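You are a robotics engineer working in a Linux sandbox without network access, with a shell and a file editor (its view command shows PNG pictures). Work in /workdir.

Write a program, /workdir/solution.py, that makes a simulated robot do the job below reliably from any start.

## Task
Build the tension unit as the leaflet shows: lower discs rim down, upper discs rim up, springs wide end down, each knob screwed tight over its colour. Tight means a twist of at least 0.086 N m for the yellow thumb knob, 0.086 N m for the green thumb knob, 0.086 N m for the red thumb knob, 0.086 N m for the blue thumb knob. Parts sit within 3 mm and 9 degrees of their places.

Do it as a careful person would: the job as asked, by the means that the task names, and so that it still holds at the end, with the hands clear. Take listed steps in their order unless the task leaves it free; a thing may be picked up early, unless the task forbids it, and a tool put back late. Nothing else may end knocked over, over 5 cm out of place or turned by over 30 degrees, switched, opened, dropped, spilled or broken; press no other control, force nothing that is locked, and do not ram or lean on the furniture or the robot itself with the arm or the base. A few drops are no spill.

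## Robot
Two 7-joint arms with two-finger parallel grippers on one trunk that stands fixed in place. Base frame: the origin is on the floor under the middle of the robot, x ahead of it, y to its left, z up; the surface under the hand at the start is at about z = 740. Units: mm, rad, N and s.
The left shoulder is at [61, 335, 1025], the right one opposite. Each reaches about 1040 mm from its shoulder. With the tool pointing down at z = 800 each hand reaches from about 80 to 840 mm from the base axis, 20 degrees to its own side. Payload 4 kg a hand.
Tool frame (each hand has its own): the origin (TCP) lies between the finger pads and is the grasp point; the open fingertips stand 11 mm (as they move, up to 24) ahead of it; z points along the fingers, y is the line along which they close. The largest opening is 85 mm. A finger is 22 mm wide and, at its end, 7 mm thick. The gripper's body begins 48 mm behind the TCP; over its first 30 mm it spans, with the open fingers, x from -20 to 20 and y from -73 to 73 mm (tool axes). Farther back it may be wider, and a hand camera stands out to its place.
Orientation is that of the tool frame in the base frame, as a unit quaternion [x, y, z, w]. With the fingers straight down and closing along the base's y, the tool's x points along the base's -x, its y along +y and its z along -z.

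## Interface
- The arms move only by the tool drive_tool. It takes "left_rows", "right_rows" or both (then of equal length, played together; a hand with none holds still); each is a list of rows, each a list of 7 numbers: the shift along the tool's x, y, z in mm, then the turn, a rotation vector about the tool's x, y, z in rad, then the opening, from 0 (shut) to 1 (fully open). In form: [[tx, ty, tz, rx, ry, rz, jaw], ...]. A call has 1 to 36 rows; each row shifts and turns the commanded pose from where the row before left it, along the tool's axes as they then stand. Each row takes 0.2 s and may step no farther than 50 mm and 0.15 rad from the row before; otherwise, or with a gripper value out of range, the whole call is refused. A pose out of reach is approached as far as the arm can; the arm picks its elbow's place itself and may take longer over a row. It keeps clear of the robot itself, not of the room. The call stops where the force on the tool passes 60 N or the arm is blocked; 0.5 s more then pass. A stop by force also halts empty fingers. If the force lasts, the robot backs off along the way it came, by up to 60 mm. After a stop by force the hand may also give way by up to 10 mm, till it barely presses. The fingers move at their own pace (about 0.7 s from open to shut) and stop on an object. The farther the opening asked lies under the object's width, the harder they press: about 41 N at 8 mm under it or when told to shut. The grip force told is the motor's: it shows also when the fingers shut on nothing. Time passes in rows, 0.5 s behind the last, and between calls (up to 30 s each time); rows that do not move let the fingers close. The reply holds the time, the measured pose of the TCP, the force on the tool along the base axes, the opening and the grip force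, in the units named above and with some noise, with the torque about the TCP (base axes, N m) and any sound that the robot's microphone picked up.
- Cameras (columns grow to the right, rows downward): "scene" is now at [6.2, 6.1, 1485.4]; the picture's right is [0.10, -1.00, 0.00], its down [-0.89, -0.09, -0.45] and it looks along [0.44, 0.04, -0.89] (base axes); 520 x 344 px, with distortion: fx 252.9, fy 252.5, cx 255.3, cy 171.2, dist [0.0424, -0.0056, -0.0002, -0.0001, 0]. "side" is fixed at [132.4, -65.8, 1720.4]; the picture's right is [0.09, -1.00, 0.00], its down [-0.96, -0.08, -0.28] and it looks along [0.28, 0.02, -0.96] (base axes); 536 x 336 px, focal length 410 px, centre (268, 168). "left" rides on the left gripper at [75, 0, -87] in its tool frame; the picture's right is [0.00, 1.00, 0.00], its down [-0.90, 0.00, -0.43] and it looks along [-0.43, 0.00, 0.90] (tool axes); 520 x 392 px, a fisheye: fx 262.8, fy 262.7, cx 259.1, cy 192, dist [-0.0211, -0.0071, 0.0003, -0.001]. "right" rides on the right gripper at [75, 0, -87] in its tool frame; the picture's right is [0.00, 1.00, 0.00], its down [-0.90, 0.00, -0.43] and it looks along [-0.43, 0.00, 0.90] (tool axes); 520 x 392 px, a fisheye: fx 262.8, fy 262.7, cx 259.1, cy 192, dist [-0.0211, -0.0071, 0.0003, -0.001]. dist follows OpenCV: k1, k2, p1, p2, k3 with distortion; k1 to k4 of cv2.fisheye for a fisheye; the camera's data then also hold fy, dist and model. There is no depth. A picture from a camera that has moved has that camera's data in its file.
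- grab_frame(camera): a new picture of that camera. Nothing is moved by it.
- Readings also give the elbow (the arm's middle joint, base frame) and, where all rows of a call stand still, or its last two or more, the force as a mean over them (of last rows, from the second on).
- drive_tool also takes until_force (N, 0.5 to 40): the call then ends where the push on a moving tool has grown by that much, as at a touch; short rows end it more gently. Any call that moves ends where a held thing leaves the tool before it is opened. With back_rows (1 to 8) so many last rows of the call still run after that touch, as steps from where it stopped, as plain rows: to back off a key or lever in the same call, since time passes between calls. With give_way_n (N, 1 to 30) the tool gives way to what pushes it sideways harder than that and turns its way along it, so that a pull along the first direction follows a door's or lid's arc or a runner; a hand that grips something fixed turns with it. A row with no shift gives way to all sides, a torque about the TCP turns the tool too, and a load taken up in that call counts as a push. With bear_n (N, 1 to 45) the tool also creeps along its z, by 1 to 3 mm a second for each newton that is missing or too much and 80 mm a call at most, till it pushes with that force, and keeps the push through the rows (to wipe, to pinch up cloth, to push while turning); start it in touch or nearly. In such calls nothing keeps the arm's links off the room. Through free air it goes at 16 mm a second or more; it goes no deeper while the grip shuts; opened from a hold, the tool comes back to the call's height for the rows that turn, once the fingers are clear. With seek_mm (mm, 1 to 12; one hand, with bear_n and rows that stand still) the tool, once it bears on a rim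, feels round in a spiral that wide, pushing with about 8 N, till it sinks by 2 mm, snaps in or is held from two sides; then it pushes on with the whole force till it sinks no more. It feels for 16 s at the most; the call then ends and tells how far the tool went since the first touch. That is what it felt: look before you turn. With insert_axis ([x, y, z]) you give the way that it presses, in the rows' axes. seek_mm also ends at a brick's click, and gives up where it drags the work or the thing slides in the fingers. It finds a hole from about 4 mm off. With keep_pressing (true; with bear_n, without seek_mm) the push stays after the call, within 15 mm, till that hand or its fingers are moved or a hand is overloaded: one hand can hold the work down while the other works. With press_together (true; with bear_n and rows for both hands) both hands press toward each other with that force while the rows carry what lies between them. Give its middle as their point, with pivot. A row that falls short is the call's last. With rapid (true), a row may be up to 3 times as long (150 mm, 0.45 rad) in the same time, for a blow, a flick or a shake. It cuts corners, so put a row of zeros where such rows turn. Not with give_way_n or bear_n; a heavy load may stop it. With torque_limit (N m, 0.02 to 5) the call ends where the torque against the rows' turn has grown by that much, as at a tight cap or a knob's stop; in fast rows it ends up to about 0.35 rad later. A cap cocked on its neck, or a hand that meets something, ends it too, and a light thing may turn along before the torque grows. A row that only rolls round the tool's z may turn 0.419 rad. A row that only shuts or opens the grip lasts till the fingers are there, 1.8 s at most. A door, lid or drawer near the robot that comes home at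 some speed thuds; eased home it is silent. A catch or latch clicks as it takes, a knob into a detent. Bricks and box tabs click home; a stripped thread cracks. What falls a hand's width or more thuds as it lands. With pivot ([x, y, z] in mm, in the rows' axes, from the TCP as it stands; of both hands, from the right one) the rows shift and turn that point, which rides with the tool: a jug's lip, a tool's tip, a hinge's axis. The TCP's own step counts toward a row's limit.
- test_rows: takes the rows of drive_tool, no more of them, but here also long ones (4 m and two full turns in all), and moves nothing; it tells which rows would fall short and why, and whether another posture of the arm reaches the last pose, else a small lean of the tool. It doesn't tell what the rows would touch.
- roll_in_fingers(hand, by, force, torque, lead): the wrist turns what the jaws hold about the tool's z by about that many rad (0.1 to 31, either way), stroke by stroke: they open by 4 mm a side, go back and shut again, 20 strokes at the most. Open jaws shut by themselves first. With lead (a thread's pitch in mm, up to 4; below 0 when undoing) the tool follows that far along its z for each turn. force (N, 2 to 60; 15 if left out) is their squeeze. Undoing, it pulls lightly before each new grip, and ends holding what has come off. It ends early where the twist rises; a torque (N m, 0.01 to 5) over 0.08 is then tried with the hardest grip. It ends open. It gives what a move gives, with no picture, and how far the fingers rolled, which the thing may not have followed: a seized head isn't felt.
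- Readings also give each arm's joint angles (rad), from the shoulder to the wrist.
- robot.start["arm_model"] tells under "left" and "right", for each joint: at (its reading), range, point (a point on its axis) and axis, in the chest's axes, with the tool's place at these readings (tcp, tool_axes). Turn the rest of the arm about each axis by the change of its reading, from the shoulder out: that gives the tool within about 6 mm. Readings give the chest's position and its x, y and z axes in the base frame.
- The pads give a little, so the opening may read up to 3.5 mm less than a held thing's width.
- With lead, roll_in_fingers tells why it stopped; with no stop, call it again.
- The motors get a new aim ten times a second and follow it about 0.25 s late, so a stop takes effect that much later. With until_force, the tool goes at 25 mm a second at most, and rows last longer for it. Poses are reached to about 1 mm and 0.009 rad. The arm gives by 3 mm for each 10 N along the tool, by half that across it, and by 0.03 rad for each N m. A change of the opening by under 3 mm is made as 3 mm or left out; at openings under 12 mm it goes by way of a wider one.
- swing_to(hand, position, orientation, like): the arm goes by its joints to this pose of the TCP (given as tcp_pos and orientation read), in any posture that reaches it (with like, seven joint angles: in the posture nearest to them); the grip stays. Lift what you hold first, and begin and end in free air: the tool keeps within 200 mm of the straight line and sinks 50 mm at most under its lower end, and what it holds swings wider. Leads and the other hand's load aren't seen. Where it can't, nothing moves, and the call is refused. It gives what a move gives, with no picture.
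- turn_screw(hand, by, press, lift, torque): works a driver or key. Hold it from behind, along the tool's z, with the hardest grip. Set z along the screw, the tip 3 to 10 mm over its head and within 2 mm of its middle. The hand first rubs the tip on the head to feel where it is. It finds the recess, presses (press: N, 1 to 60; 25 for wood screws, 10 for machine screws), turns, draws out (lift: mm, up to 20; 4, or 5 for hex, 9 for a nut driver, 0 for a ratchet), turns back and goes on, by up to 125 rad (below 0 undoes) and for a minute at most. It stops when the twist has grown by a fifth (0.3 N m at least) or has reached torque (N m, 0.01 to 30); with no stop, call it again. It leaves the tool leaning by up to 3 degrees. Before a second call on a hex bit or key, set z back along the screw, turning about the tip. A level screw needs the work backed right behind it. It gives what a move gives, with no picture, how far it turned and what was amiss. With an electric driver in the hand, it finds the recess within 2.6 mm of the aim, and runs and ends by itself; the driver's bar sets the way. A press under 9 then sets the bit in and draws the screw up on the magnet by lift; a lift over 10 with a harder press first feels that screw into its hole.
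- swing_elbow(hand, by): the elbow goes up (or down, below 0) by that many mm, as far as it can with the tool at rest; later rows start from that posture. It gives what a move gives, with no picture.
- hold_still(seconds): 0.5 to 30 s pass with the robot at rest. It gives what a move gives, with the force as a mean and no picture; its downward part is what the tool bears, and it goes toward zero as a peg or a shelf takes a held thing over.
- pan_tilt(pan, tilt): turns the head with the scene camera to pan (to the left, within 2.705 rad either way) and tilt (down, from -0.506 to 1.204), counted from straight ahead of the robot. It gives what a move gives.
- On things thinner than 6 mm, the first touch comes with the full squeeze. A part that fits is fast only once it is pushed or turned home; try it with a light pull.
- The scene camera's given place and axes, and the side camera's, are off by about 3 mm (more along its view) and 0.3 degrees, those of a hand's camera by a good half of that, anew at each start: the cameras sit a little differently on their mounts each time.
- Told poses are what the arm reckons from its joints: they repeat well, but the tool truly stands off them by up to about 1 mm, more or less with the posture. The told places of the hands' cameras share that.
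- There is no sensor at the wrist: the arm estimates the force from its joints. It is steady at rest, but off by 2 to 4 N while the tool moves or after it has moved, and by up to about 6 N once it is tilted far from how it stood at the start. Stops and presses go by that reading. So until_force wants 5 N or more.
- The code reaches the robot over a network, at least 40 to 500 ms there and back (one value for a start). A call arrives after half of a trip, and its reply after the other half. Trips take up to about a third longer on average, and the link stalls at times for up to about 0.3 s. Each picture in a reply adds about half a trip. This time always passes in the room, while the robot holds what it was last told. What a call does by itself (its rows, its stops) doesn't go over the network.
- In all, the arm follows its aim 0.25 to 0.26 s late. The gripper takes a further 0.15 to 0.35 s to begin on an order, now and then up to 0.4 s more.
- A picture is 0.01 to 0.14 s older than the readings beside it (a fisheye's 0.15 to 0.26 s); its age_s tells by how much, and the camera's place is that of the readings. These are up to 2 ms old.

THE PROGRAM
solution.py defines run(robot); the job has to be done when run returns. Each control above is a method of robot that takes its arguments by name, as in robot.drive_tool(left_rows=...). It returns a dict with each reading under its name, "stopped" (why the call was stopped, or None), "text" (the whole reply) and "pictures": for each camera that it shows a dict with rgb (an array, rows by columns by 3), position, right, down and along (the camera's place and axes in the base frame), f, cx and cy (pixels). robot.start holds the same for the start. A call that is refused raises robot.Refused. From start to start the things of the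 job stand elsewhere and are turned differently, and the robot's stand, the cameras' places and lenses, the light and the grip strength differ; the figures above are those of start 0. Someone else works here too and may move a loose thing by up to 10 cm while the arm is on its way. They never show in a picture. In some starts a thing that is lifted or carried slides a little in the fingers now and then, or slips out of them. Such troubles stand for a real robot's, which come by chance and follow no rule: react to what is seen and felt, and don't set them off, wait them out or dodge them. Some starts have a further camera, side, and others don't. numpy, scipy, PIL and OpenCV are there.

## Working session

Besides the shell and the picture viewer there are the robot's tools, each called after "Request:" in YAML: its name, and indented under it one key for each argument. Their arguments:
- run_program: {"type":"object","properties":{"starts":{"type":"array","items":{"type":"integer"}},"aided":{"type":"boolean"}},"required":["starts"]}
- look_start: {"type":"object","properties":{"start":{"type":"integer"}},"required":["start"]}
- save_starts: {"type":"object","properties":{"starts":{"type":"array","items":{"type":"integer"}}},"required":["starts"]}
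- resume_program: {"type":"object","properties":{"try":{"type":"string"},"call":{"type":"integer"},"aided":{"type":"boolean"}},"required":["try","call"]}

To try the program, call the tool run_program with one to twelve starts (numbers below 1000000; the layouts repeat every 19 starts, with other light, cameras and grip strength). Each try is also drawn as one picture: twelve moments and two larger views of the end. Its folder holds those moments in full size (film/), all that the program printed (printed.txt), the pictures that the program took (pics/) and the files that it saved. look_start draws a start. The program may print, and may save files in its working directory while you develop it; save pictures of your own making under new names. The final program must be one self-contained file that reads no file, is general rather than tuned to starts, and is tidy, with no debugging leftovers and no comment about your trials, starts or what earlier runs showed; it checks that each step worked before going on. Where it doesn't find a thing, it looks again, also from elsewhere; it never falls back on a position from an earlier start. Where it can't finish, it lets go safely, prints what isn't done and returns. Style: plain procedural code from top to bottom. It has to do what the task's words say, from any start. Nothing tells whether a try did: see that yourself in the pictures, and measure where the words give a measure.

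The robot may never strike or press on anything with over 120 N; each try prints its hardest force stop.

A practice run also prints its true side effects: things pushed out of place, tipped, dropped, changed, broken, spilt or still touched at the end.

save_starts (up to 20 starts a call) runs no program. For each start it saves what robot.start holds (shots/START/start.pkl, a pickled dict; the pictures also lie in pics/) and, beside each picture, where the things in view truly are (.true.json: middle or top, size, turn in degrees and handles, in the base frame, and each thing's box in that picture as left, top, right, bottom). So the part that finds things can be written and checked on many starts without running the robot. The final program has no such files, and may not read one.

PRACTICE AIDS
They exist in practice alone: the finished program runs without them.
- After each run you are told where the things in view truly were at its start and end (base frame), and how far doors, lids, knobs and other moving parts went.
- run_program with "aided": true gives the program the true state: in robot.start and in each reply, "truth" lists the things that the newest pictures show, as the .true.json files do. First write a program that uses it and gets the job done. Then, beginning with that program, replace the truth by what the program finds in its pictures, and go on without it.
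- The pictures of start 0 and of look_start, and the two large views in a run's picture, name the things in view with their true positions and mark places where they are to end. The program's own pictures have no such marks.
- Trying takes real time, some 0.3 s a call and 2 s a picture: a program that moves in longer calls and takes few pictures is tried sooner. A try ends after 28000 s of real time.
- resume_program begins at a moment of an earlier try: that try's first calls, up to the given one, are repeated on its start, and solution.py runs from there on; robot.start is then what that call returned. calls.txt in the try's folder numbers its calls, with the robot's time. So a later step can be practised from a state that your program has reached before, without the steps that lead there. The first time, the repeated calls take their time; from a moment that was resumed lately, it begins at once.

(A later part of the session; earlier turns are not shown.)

View /workdir/v/lay0.png

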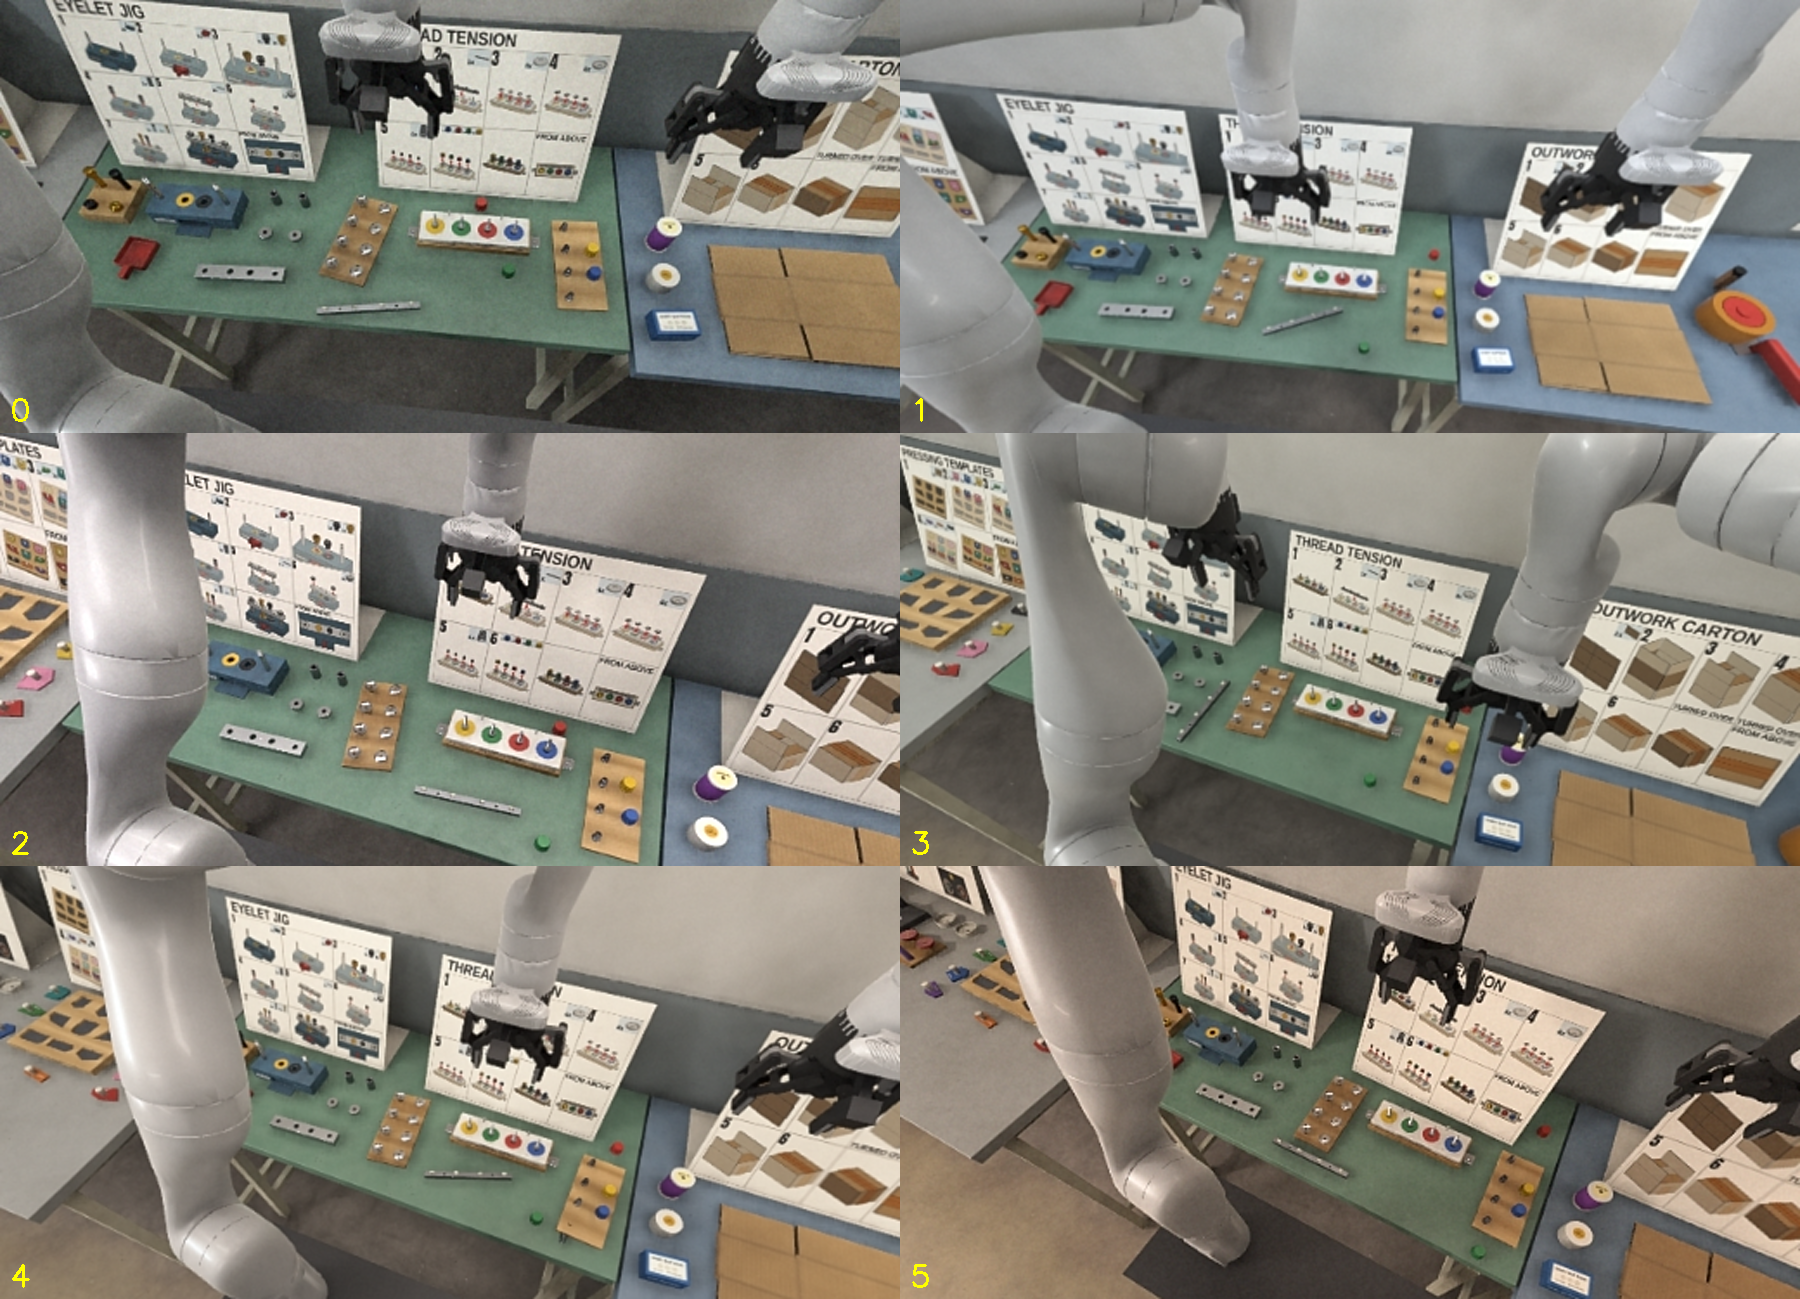

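View /workdir/v/lay1.png

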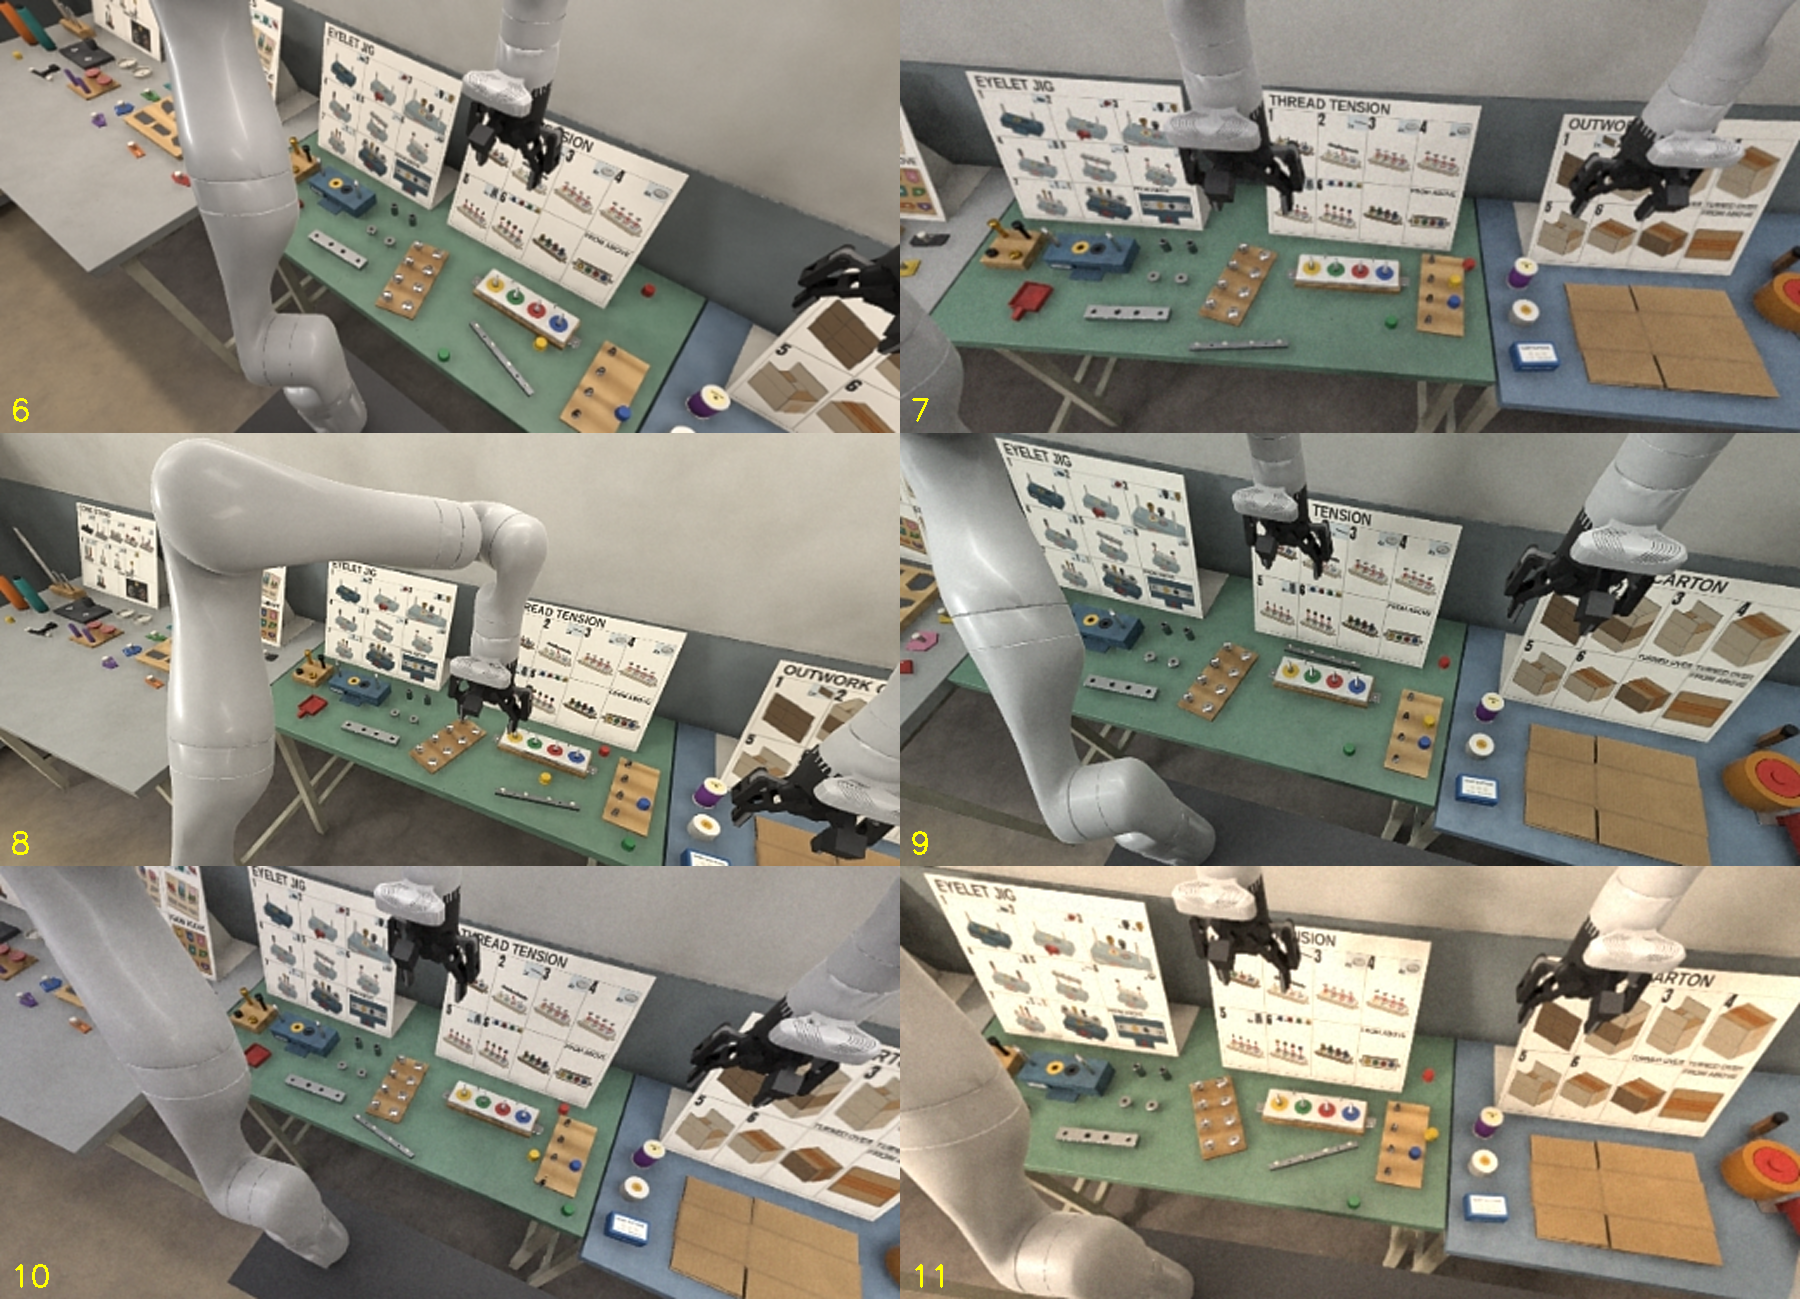

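View /workdir/v/lay2.png

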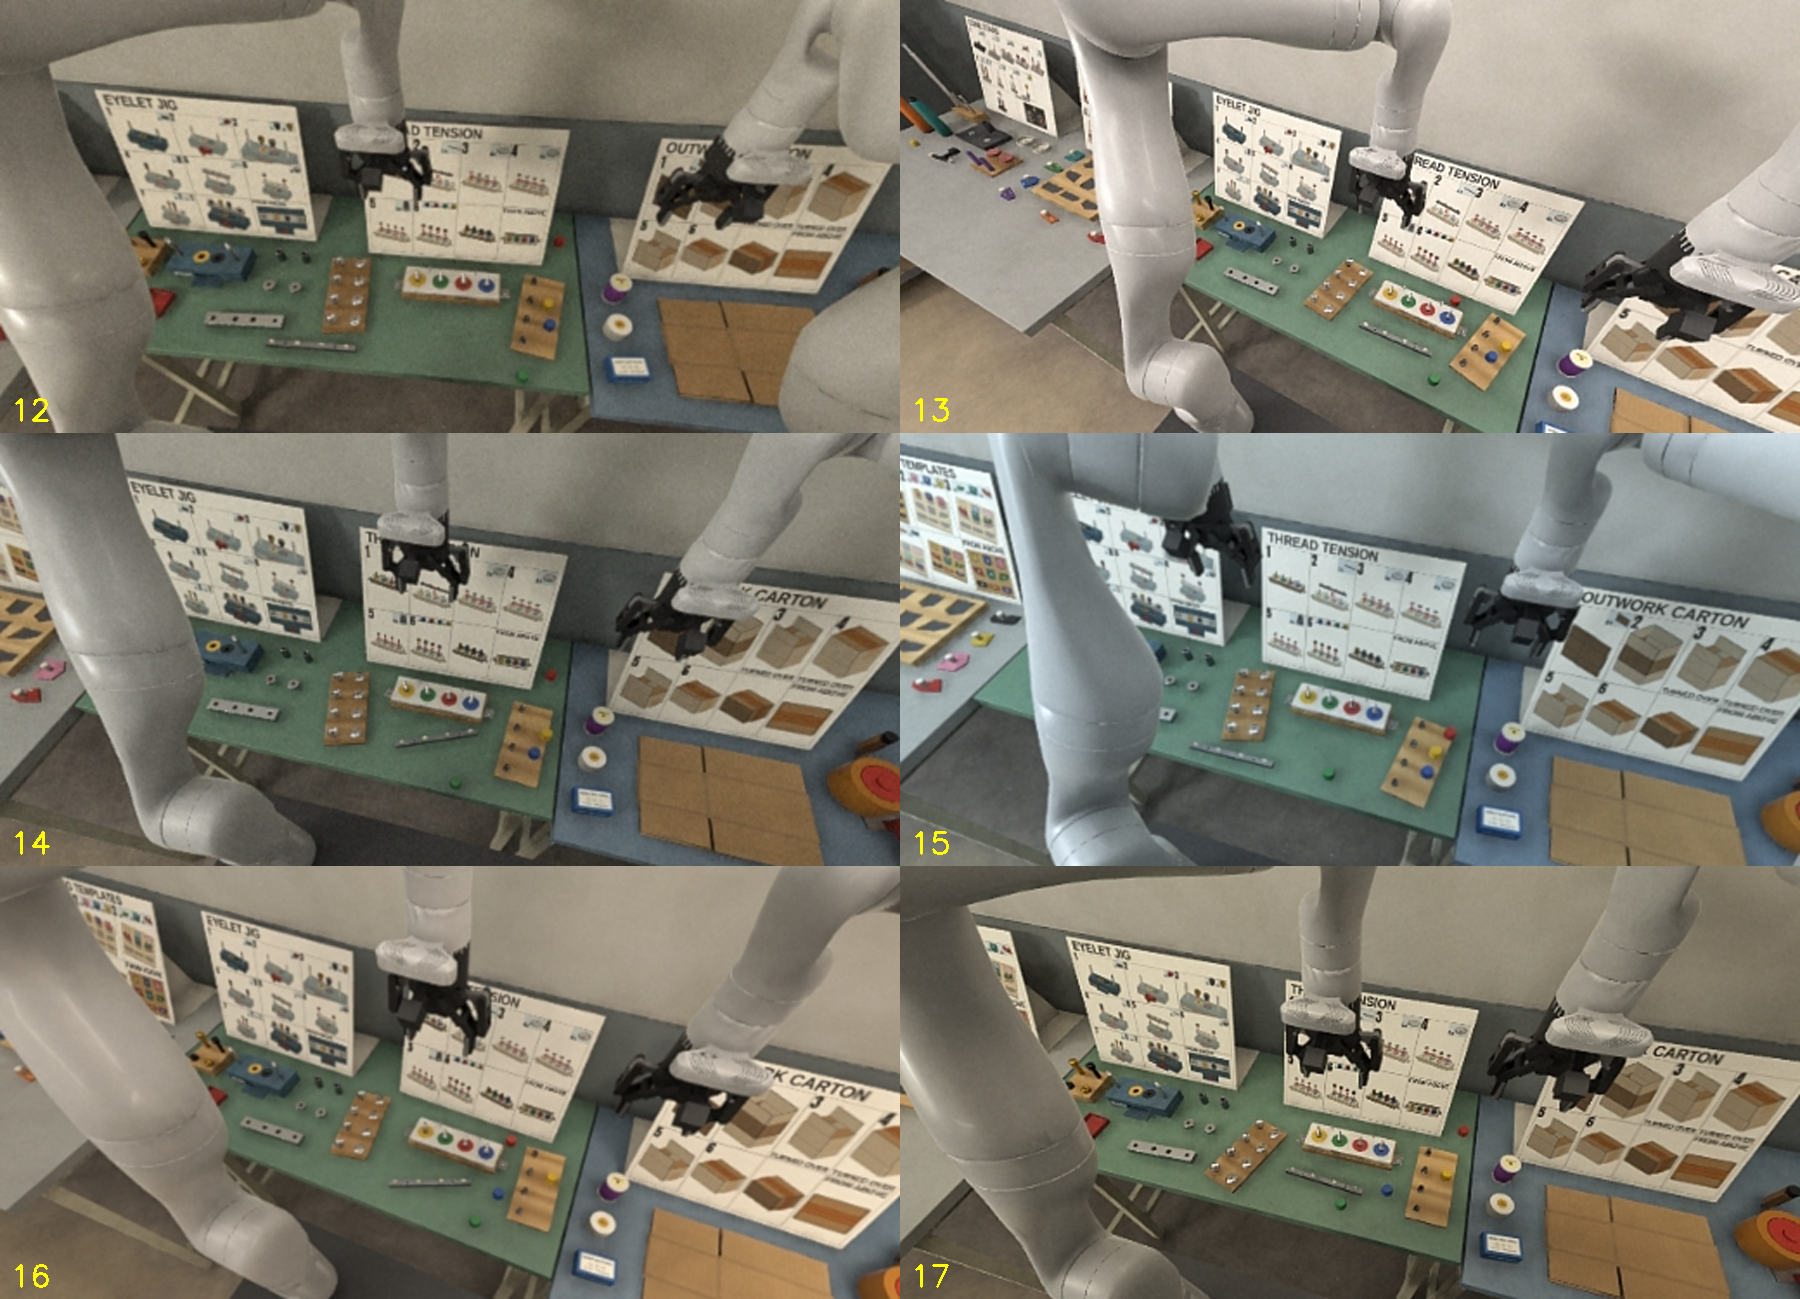

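```bash
cd /workdir; cat > tr.py <<'E'
import json,glob,pickle,numpy as np
def truth(s):
    T={}
    for f in glob.glob(f'shots/{s}/pics/*.true.json'):
        for t in json.load(open(f))['things']:
            T[(t['name'],tuple(t['centre']))]=t
    return list(T.values())
if __name__=='__main__':
  for s in range(19):
    st=pickle.load(open(f'shots/{s}/start.pkl','rb'))
    T=truth(s)
    print('==',s,st['left_tcp_pos'],st['left_orientation'],st['right_tcp_pos'],st['right_orientation'],st['chest position'],list(st['pictures']),st['head pan, tilt'])
    for n in sorted(set(t['name'] for t in T)):
        L=[t for t in T if t['name']==n]
        if len(L)>1: print('  ',n,len(L),L[0]['yaw'],[tuple(int(v) for v in t['centre']) for t in L][:2])
        else: print('  ',n,L[0]['centre'],L[0]['yaw'],L[0]['tilt'])
E
python3 tr.py
```

```text
== 0 [446.7, 108.2, 1076.7] [0.0, 1.0, 0.0, 0.0] [455.7, -296.9, 1055.1] [0.0, 1.0, 0.0, 0.001] [-0.2, -0.1, 1024.7] ['scene', 'right', 'left', 'side'] [0.098, 1.108]
   eyelet bar [335.0, 173.0, 750.0] -81.0 0
   green thumb knob [440.0, -83.0, 749.0] -175.0 0
   red thumb knob [595.0, -21.0, 749.0] -179.0 0
   tension disc 8 78.0 [(406, 208, 758), (416, 257, 761)]
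   tension spring 4 -87.0 [(392, -196, 757), (444, -194, 757)]
   yellow thumb knob [498.0, -241.0, 757.0] -87.0 0
== 1 [435.3, 148.4, 1052.2] [0.0, 1.0, 0.0, 0.0] [447.9, -308.2, 1068.6] [0.0, 1.0, 0.001, 0.0] [0.1, 0.1, 1024.7] ['scene', 'right', 'left', 'side'] [0.113, 1.009]
   eyelet bar [405.0, 143.0, 750.0] 116.0 0
   green thumb knob [352.0, -3.0, 749.0] -86.0 0
   red thumb knob [634.0, -160.0, 749.0] -130.0 0
   tension disc 8 87.0 [(396, 307, 758), (399, 357, 761)]
   tension spring 4 -91.0 [(406, -114, 757), (458, -115, 757)]
   yellow thumb knob [508.0, -166.0, 757.0] -91.0 0
== 2 [530.1, 119.2, 1018.5] [0.0, 1.0, 0.0, 0.0] [517.9, -382.8, 1013.6] [-0.001, 1.0, 0.0, 0.002] [0.2, -0.0, 1024.7] ['scene', 'right', 'left', 'side'] [0.311, 1.0]
   eyelet bar [334.0, 74.0, 750.0] 95.0 0
   green thumb knob [300.0, -67.0, 749.0] 98.0 0
   red thumb knob [534.0, -54.0, 749.0] -70.0 0
   tension disc 8 102.0 [(365, 249, 758), (355, 298, 761)]
   tension spring 4 -89.0 [(336, -149, 757), (388, -148, 757)]
   yellow thumb knob [449.0, -189.0, 757.0] -130.0 0
== 3 [491.6, 415.8, 1084.4] [-0.001, 1.0, 0.0, 0.0] [375.3, -29.8, 1062.3] [0.0, 1.0, 0.0, 0.0] [-0.0, -0.0, 1024.7] ['scene', 'right', 'left', 'side'] [0.372, 0.937]
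   eyelet bar [463.0, 543.0, 750.0] 177.0 0
   green thumb knob [423.0, 131.0, 749.0] -167.0 0
   red thumb knob [683.0, -13.0, 749.0] 131.0 0
   tension disc 8 95.0 [(462, 404, 758), (457, 454, 761)]
   tension spring 4 -91.0 [(453, 43, 757), (505, 43, 757)]
   yellow thumb knob [556.0, -8.0, 757.0] -91.0 0
== 4 [449.2, 98.2, 1047.4] [0.0, 1.0, 0.0, 0.0] [474.9, -264.7, 1067.1] [0.0, 1.0, 0.0, 0.0] [-0.0, 0.1, 1025.0] ['scene', 'right', 'left', 'side'] [0.384, 1.026]
   eyelet bar [410.0, 131.0, 750.0] -70.0 0
   green thumb knob [367.0, -33.0, 749.0] -175.0 0
   red thumb knob [599.0, -156.0, 749.0] 44.0 0
   tension disc 8 96.0 [(397, 290, 758), (392, 339, 761)]
   tension spring 4 99.0 [(346, -92, 746), (431, -102, 757)]
   yellow thumb knob [479.0, -156.0, 757.0] -95.0 0
== 5 [433.9, 153.8, 1104.6] [-0.001, 1.0, 0.001, 0.0] [478.4, -258.3, 1060.2] [-0.002, 1.0, 0.001, 0.002] [0.1, -0.2, 1024.9] ['scene', 'right', 'left', 'side'] [0.503, 1.11]
   eyelet bar [296.0, 278.0, 750.0] -89.0 0
   green thumb knob [277.0, -119.0, 749.0] -109.0 0
   red thumb knob [613.0, -155.0, 749.0] 172.0 0
   tension disc 8 90.0 [(349, 270, 758), (349, 320, 761)]
   tension spring 4 -90.0 [(344, -111, 757), (396, -111, 757)]
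   yellow thumb knob [447.0, -161.0, 757.0] -90.0 0
== 6 [463.9, 283.4, 1072.0] [-0.001, 1.0, 0.0, 0.001] [509.6, -188.3, 1040.1] [0.0, 1.0, 0.0, 0.0] [0.1, -0.0, 1024.9] ['scene', 'right', 'left', 'side'] [0.67, 0.983]
   eyelet bar [342.0, 168.0, 750.0] -107.0 0
   green thumb knob [274.0, 258.0, 749.0] -20.0 0
   red thumb knob [676.0, 2.0, 749.0] -81.0 0
   tension disc 8 105.0 [(314, 388, 758), (302, 436, 761)]
   tension spring 4 -89.0 [(329, -5, 757), (381, -4, 757)]
   yellow thumb knob [416.0, 119.0, 749.0] -108.0 0
== 7 [429.8, 164.1, 1083.5] [0.0, 1.0, 0.0, 0.0] [517.3, -353.9, 1024.1] [0.0, 1.0, 0.0, 0.001] [0.1, 0.1, 1024.8] ['scene', 'right', 'left', 'side'] [0.086, 0.981]
   eyelet bar [381.0, 238.0, 750.0] -83.0 0
   green thumb knob [458.0, -56.0, 749.0] 164.0 0
   red thumb knob [618.0, -223.0, 753.0] -94.0 23
   tension disc 8 77.0 [(450, 265, 758), (462, 313, 761)]
   tension spring 4 -94.0 [(466, -130, 757), (518, -134, 757)]
   yellow thumb knob [566.0, -187.0, 757.0] -94.0 0
== 8 [510.5, 185.8, 1007.3] [0.0, 1.0, 0.0, 0.0] [477.5, -259.3, 1005.1] [0.0, 1.0, 0.001, -0.001] [-0.2, -0.1, 1024.8] ['scene', 'right', 'left', 'side'] [0.447, 0.799]
   eyelet bar [571.0, 65.0, 750.0] -78.0 0
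   green thumb knob [545.0, -137.0, 749.0] 127.0 0
   red thumb knob [786.0, -48.0, 749.0] -131.0 0
   tension disc 8 69.0 [(562, 327, 758), (580, 374, 761)]
   tension spring 4 -93.0 [(606, -99, 757), (658, -102, 757)]
   yellow thumb knob [637.0, 63.0, 749.0] -19.0 0
== 9 [530.5, 256.7, 1003.3] [0.0, 1.0, 0.0, 0.0] [432.8, -153.4, 1090.0] [-0.001, 1.0, 0.0, 0.001] [-0.1, -0.3, 1024.8] ['scene', 'right', 'left', 'side'] [0.269, 1.101]
   eyelet bar [538.0, 216.0, 750.0] -92.0 0
   green thumb knob [323.0, 90.0, 749.0] 53.0 0
   red thumb knob [600.0, -68.0, 749.0] -6.0 0
   tension disc 8 80.0 [(334, 416, 758), (342, 465, 761)]
   tension spring 4 -91.0 [(325, -8, 757), (377, -9, 757)]
   yellow thumb knob [428.0, -59.0, 757.0] -91.0 0
== 10 [471.4, 270.9, 1084.1] [0.0, 1.0, 0.0, 0.0] [500.6, -212.2, 1038.0] [0.0, 1.0, 0.0, 0.0] [-0.1, -0.1, 1024.8] ['scene', 'right', 'left', 'side'] [0.443, 1.107]
   eyelet bar [336.0, 352.0, 750.0] 78.0 0
   green thumb knob [344.0, -106.0, 749.0] 76.0 0
   red thumb knob [595.0, -21.0, 749.0] -169.0 0
   tension disc 8 94.0 [(404, 357, 758), (400, 406, 761)]
   tension spring 4 110.0 [(378, -36, 757), (451, -40, 757)]
   yellow thumb knob [439.0, 4.0, 749.0] -148.0 0
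== 11 [496.0, 222.4, 1054.9] [0.0, 1.0, 0.0, 0.0] [491.2, -233.0, 1046.2] [0.0, 1.0, 0.0, 0.001] [0.0, -0.0, 1024.7] ['scene', 'right', 'left', 'side'] [0.159, 1.117]
   eyelet bar [365.0, 124.0, 750.0] 116.0 0
   green thumb knob [276.0, 27.0, 749.0] 177.0 0
   red thumb knob [611.0, -98.0, 749.0] -131.0 0
   tension disc 8 116.0 [(369, 294, 758), (347, 339, 761)]
   tension spring 4 -91.0 [(350, -31, 757), (402, -33, 757)]
   yellow thumb knob [453.0, -113.0, 754.0] -75.0 27
== 12 [521.0, 153.7, 1015.7] [0.001, 1.0, 0.0, -0.001] [517.2, -354.2, 1009.8] [-0.002, 1.0, -0.001, 0.0] [0.0, 0.2, 1024.9] ['scene', 'right', 'left', 'side'] [0.105, 1.004]
   eyelet bar [340.0, 320.0, 750.0] 91.0 0
   green thumb knob [318.0, -121.0, 749.0] 127.0 0
   red thumb knob [682.0, -213.0, 749.0] -153.0 0
   tension disc 8 98.0 [(404, 239, 758), (398, 289, 761)]
   tension spring 4 -100.0 [(395, -120, 757), (446, -129, 757)]
   yellow thumb knob [488.0, -176.0, 757.0] 28.0 0
== 13 [501.2, 210.1, 1031.4] [0.0, 1.0, -0.001, 0.0] [416.8, -195.1, 1078.9] [0.001, 1.0, 0.0, 0.0] [0.1, -0.1, 1024.7] ['scene', 'right', 'left', 'side'] [0.496, 0.972]
   eyelet bar [411.0, 106.0, 750.0] 92.0 0
   green thumb knob [357.0, -14.0, 749.0] -180.0 0
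   red thumb knob [592.0, 10.0, 749.0] 38.0 0
   tension disc 8 82.0 [(404, 289, 758), (411, 339, 761)]
   tension spring 4 -105.0 [(426, -59, 757), (476, -73, 757)]
   yellow thumb knob [514.0, -134.0, 757.0] -105.0 0
== 14 [515.8, 170.0, 1026.9] [-0.001, 1.0, 0.0, 0.0] [494.8, -224.2, 1003.8] [-0.001, 1.0, 0.0, 0.0] [0.1, 0.1, 1024.9] ['scene', 'right', 'left', 'side'] [0.241, 1.08]
   eyelet bar [370.0, 120.0, 750.0] -66.0 0
   green thumb knob [276.0, 54.0, 749.0] -143.0 0
   red thumb knob [609.0, -112.0, 749.0] 108.0 0
   tension disc 8 107.0 [(334, 300, 758), (320, 348, 761)]
   tension spring 4 -94.0 [(334, -45, 757), (385, -49, 757)]
   yellow thumb knob [435.0, -118.0, 757.0] 52.0 0
== 15 [504.1, 389.4, 1071.6] [0.001, 1.0, 0.0, 0.001] [536.6, -83.5, 1018.2] [0.0, 1.0, 0.0, 0.0] [-0.1, -0.0, 1024.9] ['scene', 'right', 'left', 'side'] [0.302, 0.997]
   eyelet bar [337.0, 379.0, 750.0] -88.0 0
   green thumb knob [355.0, 165.0, 749.0] 93.0 0
   red thumb knob [523.0, -57.0, 757.0] -100.0 0
   tension disc 8 105.0 [(406, 355, 758), (393, 403, 761)]
   tension spring 4 -99.0 [(373, 30, 757), (424, 22, 757)]
   yellow thumb knob [468.0, -36.0, 757.0] -99.0 0
== 16 [411.4, 205.1, 1111.4] [0.0, 1.0, 0.0, 0.0] [440.3, -133.2, 1051.9] [0.0, 1.0, -0.001, -0.001] [0.1, 0.0, 1024.8] ['scene', 'right', 'left', 'side'] [0.394, 1.033]
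   eyelet bar [351.0, 206.0, 750.0] 114.0 0
   green thumb knob [303.0, 77.0, 749.0] 132.0 0
   red thumb knob [535.0, 68.0, 749.0] -20.0 0
   tension disc 8 99.0 [(367, 398, 758), (358, 447, 761)]
   tension spring 4 -87.0 [(360, -3, 757), (412, 0, 757)]
   yellow thumb knob [467.0, -48.0, 757.0] -87.0 0
== 17 [434.6, 149.5, 1064.5] [0.0, 1.0, -0.001, -0.001] [436.8, -144.5, 1094.8] [0.001, 1.0, 0.0, 0.002] [-0.0, -0.2, 1024.8] ['scene', 'right', 'left', 'side'] [0.271, 1.002]
   eyelet bar [410.0, 174.0, 750.0] 86.0 0
   green thumb knob [362.0, 120.0, 749.0] -29.0 0
   red thumb knob [642.0, -126.0, 749.0] 166.0 0
   tension disc 8 71.0 [(353, 379, 758), (369, 426, 761)]
   tension spring 4 -91.0 [(392, -46, 757), (444, -47, 757)]
   yellow thumb knob [495.0, -98.0, 757.0] -91.0 0
== 18 [438.2, 137.6, 1070.7] [0.001, 1.0, 0.0, 0.0] [404.4, -219.1, 1106.1] [0.001, 1.0, -0.001, 0.001] [-0.1, 0.2, 1024.8] ['scene', 'right', 'left', 'side'] [0.36, 1.007]
   eyelet bar [387.0, 80.0, 750.0] 100.0 0
   green thumb knob [343.0, -169.0, 749.0] -146.0 0
   red thumb knob [646.0, -112.0, 749.0] -88.0 0
   tension disc 8 98.0 [(368, 279, 758), (361, 329, 761)]
   tension spring 4 -90.0 [(399, -90, 757), (451, -90, 757)]
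   yellow thumb knob [503.0, -140.0, 757.0] -90.0 0
```

Request:
look_start:
  start: 4

```text
t: 0.0
left_tcp_pos: [449.2, 98.2, 1047.4]
left_orientation: [0.0, 1.0, 0.0, 0.0]
left_wrist_force: [0.0, 0.0, 0.0]
left_ft_torque: [0.0, 0.0, 0.0]
left_opening: 85.3
left_grip_force: 0.1
left_joint angles: [0.199, 0.4, -0.508, 1.405, 0.194, 1.386, 2.433]
left_elbow: [218.9, 304.1, 1413.9]
right_tcp_pos: [474.9, -264.7, 1067.1]
right_orientation: [0.0, 1.0, 0.0, 0.0]
right_wrist_force: [0.0, 0.0, 0.0]
right_ft_torque: [0.0, 0.0, 0.0]
right_opening: 85.3
right_grip_force: 0.2
right_joint angles: [-0.632, 0.6, -1.382, 1.452, 0.588, 1.562, 2.424]
right_elbow: [242.0, -476.0, 1376.0]
chest position: [-0.0, 0.1, 1025.0]
chest axes: [[1.0, 0.0004, 0.0], [-0.0004, 1.0, 0.0], [0.0, 0.0, 1.0]]
head pan, tilt: [0.384, 1.026]
pictures: runs/002_start4/pics/000_scene.png, runs/002_start4/pics/000_right.png, runs/002_start4/pics/000_left.png, runs/002_start4/pics/000_side.png
```

```bash
cd /workdir; python3 -c "
from tr import *
for s in range(19):
    for t in truth(s):
        if ('spring' in t['name'] and (t['tilt']!=0 or t['centre'][2]!=757)) or ('knob' in t['name'] and t['tilt']!=0) or ('disc' in t['name'] and t['tilt'] not in (0,180)): print(s,t)
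    print(s,[ (t['tilt'],t['centre'][2]) for t in truth(s) if 'disc' in t['name']])
"; ls pics
```

```text
0 [(180, 758.0), (0, 761.0), (180, 758.0), (0, 761.0), (180, 758.0), (0, 761.0), (180, 758.0), (0, 761.0)]
1 [(180, 758.0), (0, 761.0), (180, 758.0), (0, 761.0), (180, 758.0), (0, 761.0), (180, 758.0), (0, 761.0)]
2 [(180, 758.0), (0, 761.0), (180, 758.0), (0, 761.0), (180, 758.0), (0, 761.0), (180, 758.0), (0, 761.0)]
3 [(180, 758.0), (0, 761.0), (180, 758.0), (0, 761.0), (180, 758.0), (0, 761.0), (180, 758.0), (0, 761.0)]
4 {'name': 'tension spring', 'centre': [346.0, -92.0, 746.0], 'size': [15.0, 15.0, 18.0], 'yaw': 99.0, 'tilt': 95, 'foot_top_z': [736.0, 757.0], 'box': [130, 60, 141, 73]}
4 [(180, 758.0), (0, 761.0), (180, 758.0), (0, 761.0), (180, 758.0), (0, 761.0), (180, 758.0), (0, 761.0)]
5 [(180, 758.0), (0, 761.0), (180, 758.0), (0, 761.0), (180, 758.0), (0, 761.0), (180, 758.0), (0, 761.0)]
6 [(180, 758.0), (0, 761.0), (180, 758.0), (0, 761.0), (180, 758.0), (0, 761.0), (180, 758.0), (0, 761.0)]
7 {'name': 'red thumb knob', 'centre': [618.0, -223.0, 753.0], 'size': [26.0, 24.0, 18.0], 'yaw': -94.0, 'tilt': 23, 'foot_top_z': [740.0, 766.0], 'box': [81, 210, 92, 224]}
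7 [(180, 758.0), (0, 761.0), (180, 758.0), (0, 761.0), (180, 758.0), (0, 761.0), (180, 758.0), (0, 761.0)]
8 [(180, 758.0), (0, 761.0), (180, 758.0), (0, 761.0), (180, 758.0), (0, 761.0), (180, 758.0), (0, 761.0)]
9 [(180, 758.0), (0, 761.0), (180, 758.0), (0, 761.0), (180, 758.0), (0, 761.0), (180, 758.0), (0, 761.0)]
10 [(180, 758.0), (0, 761.0), (180, 758.0), (0, 761.0), (180, 758.0), (0, 761.0), (180, 758.0), (0, 761.0)]
11 {'name': 'yellow thumb knob', 'centre': [453.0, -113.0, 754.0], 'size': [26.0, 24.0, 18.0], 'yaw': -75.0, 'tilt': 27, 'foot_top_z': [739.0, 769.0], 'box': [66, 106, 81, 123]}
11 [(180, 758.0), (0, 761.0), (180, 758.0), (0, 761.0), (180, 758.0), (0, 761.0), (180, 758.0), (0, 761.0)]
12 [(180, 758.0), (0, 761.0), (180, 758.0), (0, 761.0), (180, 758.0), (0, 761.0), (180, 758.0), (0, 761.0)]
13 [(180, 758.0), (0, 761.0), (180, 758.0), (0, 761.0), (180, 758.0), (0, 761.0), (180, 758.0), (0, 761.0)]
14 [(180, 758.0), (0, 761.0), (180, 758.0), (0, 761.0), (180, 758.0), (0, 761.0), (180, 758.0), (0, 761.0)]
15 [(180, 758.0), (0, 761.0), (180, 758.0), (0, 761.0), (180, 758.0), (0, 761.0), (180, 758.0), (0, 761.0)]
16 [(180, 758.0), (0, 761.0), (180, 758.0), (0, 761.0), (180, 758.0), (0, 761.0), (180, 758.0), (0, 761.0)]
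17 [(180, 758.0), (0, 761.0), (180, 758.0), (0, 761.0), (180, 758.0), (0, 761.0), (180, 758.0), (0, 761.0)]
18 [(180, 758.0), (0, 761.0), (180, 758.0), (0, 761.0), (180, 758.0), (0, 761.0), (180, 758.0), (0, 761.0)]
```

View /workdir/runs/002_start4/pics/000_right.png

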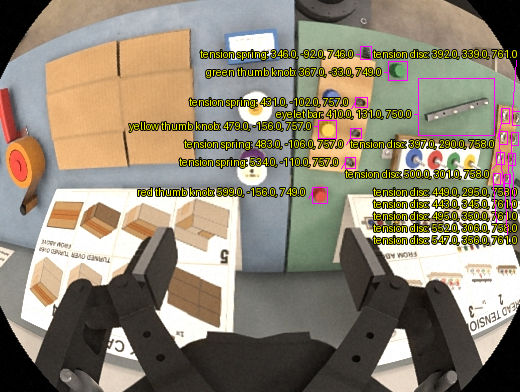

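```bash
cd /workdir; python3 -c "
import cv2, numpy as np
ims=[]
for s in (4,7,10,11):
    im=cv2.imread(f'shots/{s}/pics/000_right.png')
    im=cv2.resize(im[20:240,200:480],None,fx=3,fy=3,interpolation=cv2.INTER_CUBIC)
    cv2.putText(im,str(s),(10,40),0,1,(0,255,255),2)
    ims.append(im)
cv2.imwrite('v/a.png',np.vstack([np.hstack(ims[i:i+2]) for i in (0,2)]))
"
```

```text
(no output)
```

View /workdir/v/a.png

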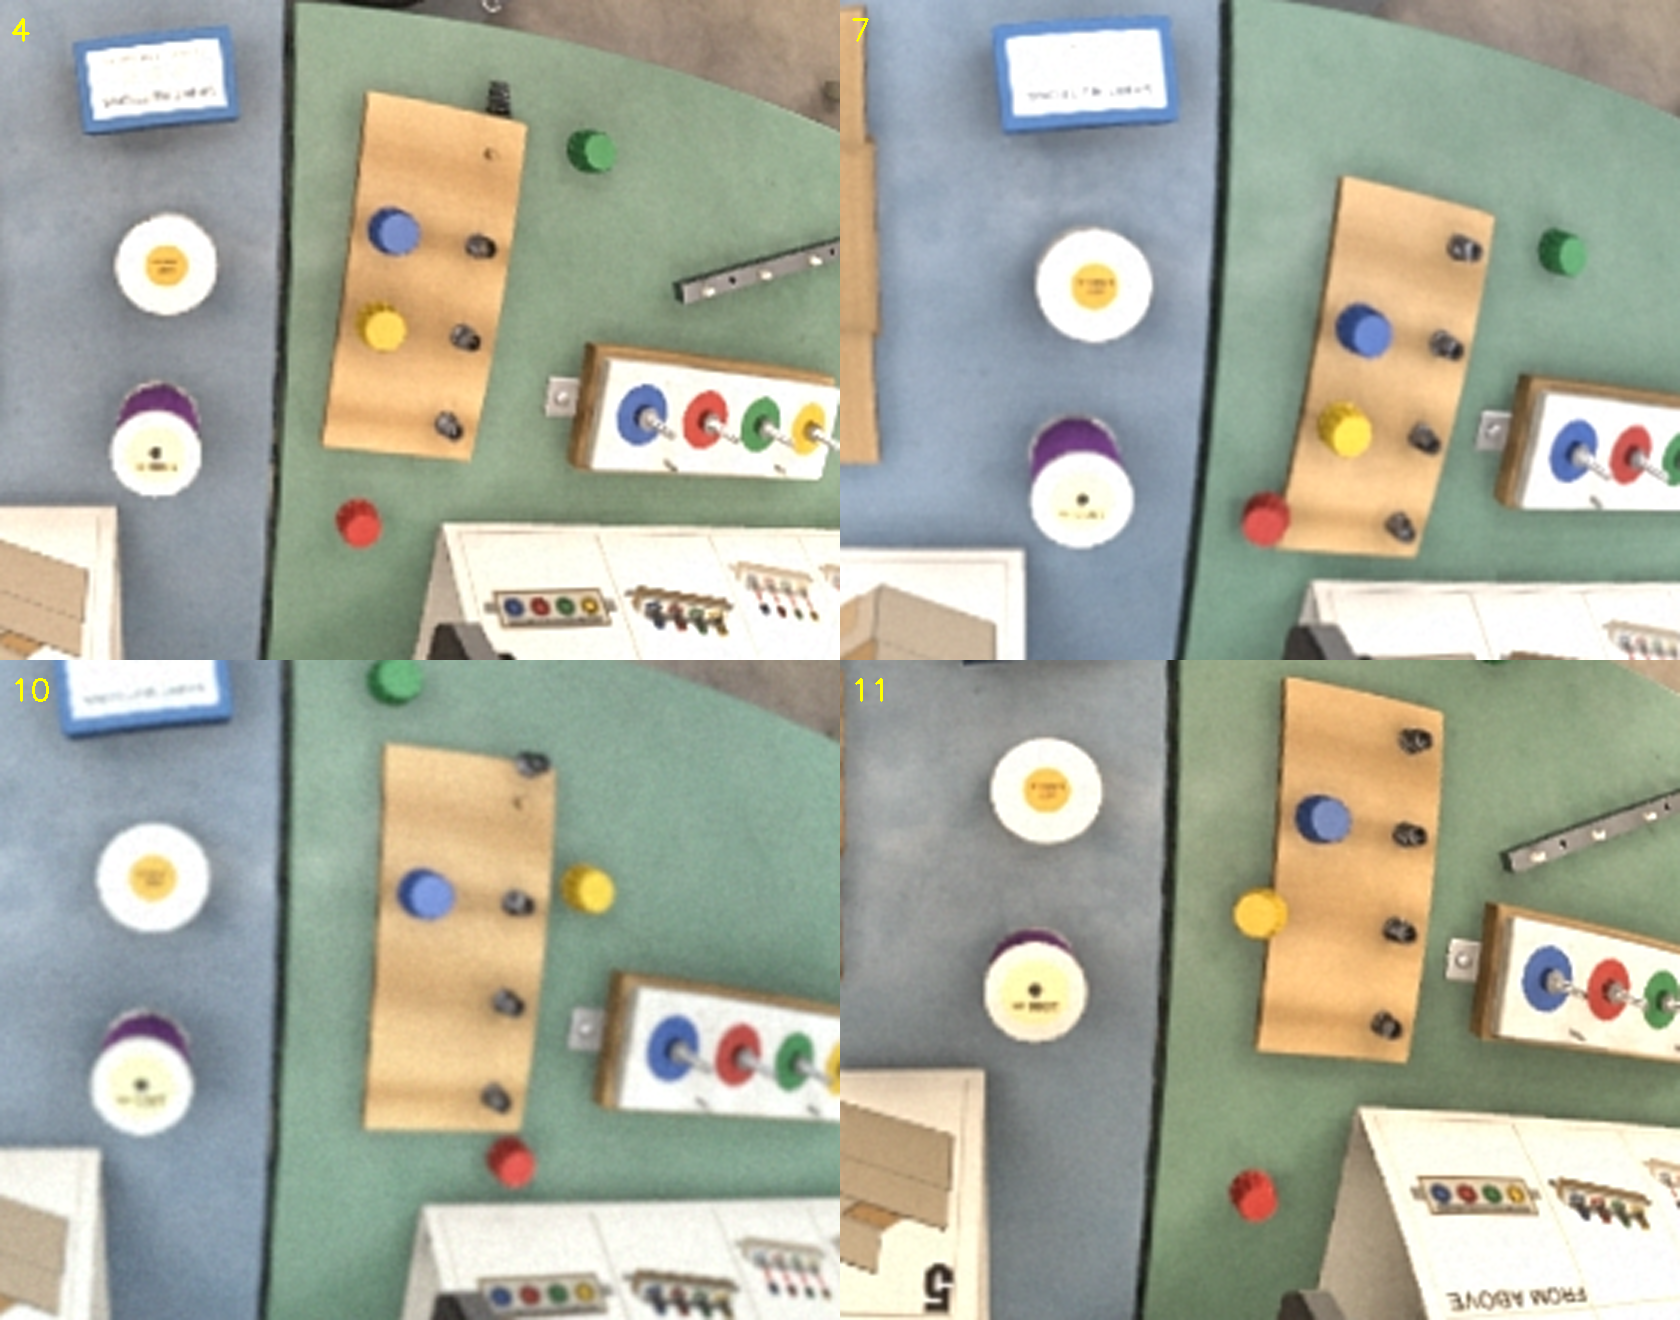

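```bash
cd /workdir; mkdir -p dev; cat > dev/base0.py <<'E'
import numpy as np, cv2, pickle, time
from scipy.spatial.transform import Rotation as Rot

DOWN = np.array([[-1., 0, 0], [0, 1, 0], [0, 0, -1]])
class S: pass
S.shots=[]
def tool(yaw=0., pitch=0.):
    return Rot.from_euler('z', yaw).as_matrix() @ Rot.from_euler('y', -pitch).as_matrix() @ DOWN
def pose(h):
    return np.array(S.last[h + '_tcp_pos'], float), Rot.from_quat(S.last[h + '_orientation']).as_matrix()
def rows_to(p0, R0, p, R, jaw, step=45., turn=0.14):
    rv = Rot.from_matrix(R0.T @ R).as_rotvec()
    n = max(1, int(np.ceil(max(np.linalg.norm(p - p0) / step, np.linalg.norm(rv) / turn))))
    rows = []
    for i in range(n):
        Ri = R0 @ Rot.from_rotvec(rv * i / n).as_matrix()
        rows.append([float(v) for v in (*(Ri.T @ (p - p0) / n), *(rv / n), jaw)])
    return rows
def move(h, p, R, jaw=1., step=45., **kw):
    p0, R0 = pose(h)
    rows = rows_to(p0, R0, np.array(p, float), R, jaw, step)
    while rows:
        S.last = S.robot.drive_tool(**{h + '_rows': rows[:36]}, **kw)
        rows = rows[36:]
    p1, R1 = pose(h)
    print('move', h, np.round(p, 1), '->', p1, 'err', np.round(p1 - p, 2), np.round(Rot.from_matrix(R1 @ R.T).as_rotvec(), 4), S.last['stopped'], 't', S.last['t'], list(S.last.get('pictures', {})), 'F', S.last[h+'_wrist_force'], 'op', S.last[h+'_opening'])
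    return S.last
def shot(cam, tag=''):
    r = S.robot.grab_frame(camera=cam)
    pic = r['pictures'][cam]
    S.shots.append(dict(tag=tag, cam=cam, pic=pic, read={k: v for k, v in r.items() if k not in ('pictures', 'text')}))
    return pic
def dump():
    pickle.dump(S.shots, open('shots.pkl', 'wb'))
E
cat > dev/e1.py <<'E'
def run(robot):
    S.robot=robot; S.last=robot.start
    print(robot.start.get('truth'))
    h='left'
    move('right',[400,-420,1050],tool())
    for y in (110,30,-50,-120):
        move(h,[560,y,900],tool(0,0.75)); shot(h,'leaf')
    print(S.last['text'])
    for y in (-120,-50,30,110):
        move(h,[545,y,825],tool(0,0.75)); shot(h,'leaf')
    move(h,[500,0,900],tool())
    move(h,[540,0,850],tool()); shot(h,'base')
    move(h,[520,0,830],tool(0,0.4)); shot(h,'base')
    move(h,[400,173,830],tool()); 
    move(h,[350,173,790],tool()); shot(h,'bar')
    move(h,[350,173,790],tool(0,0.5)); shot(h,'bar')
    move(h,[430,230,800],tool()); shot(h,'disc')
    move(h,[430,230,790],tool(0,0.5)); shot(h,'disc')
    move(h,[430,230,950],tool(0,0))
    move(h,[400,400,1000],tool(0,0))
    h='right'
    move(h,[470,-215,900],tool())
    move(h,[470,-215,800],tool()); shot(h,'spring')
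    move(h,[440,-215,795],tool(0,0.5)); shot(h,'spring')
    move(h,[440,-215,950],tool(0,0))
    move(h,[400,-420,1050],tool())
    shot('scene')
    dump()
E
cat dev/base0.py dev/e1.py > solution.py
```

```text
(no output)
```

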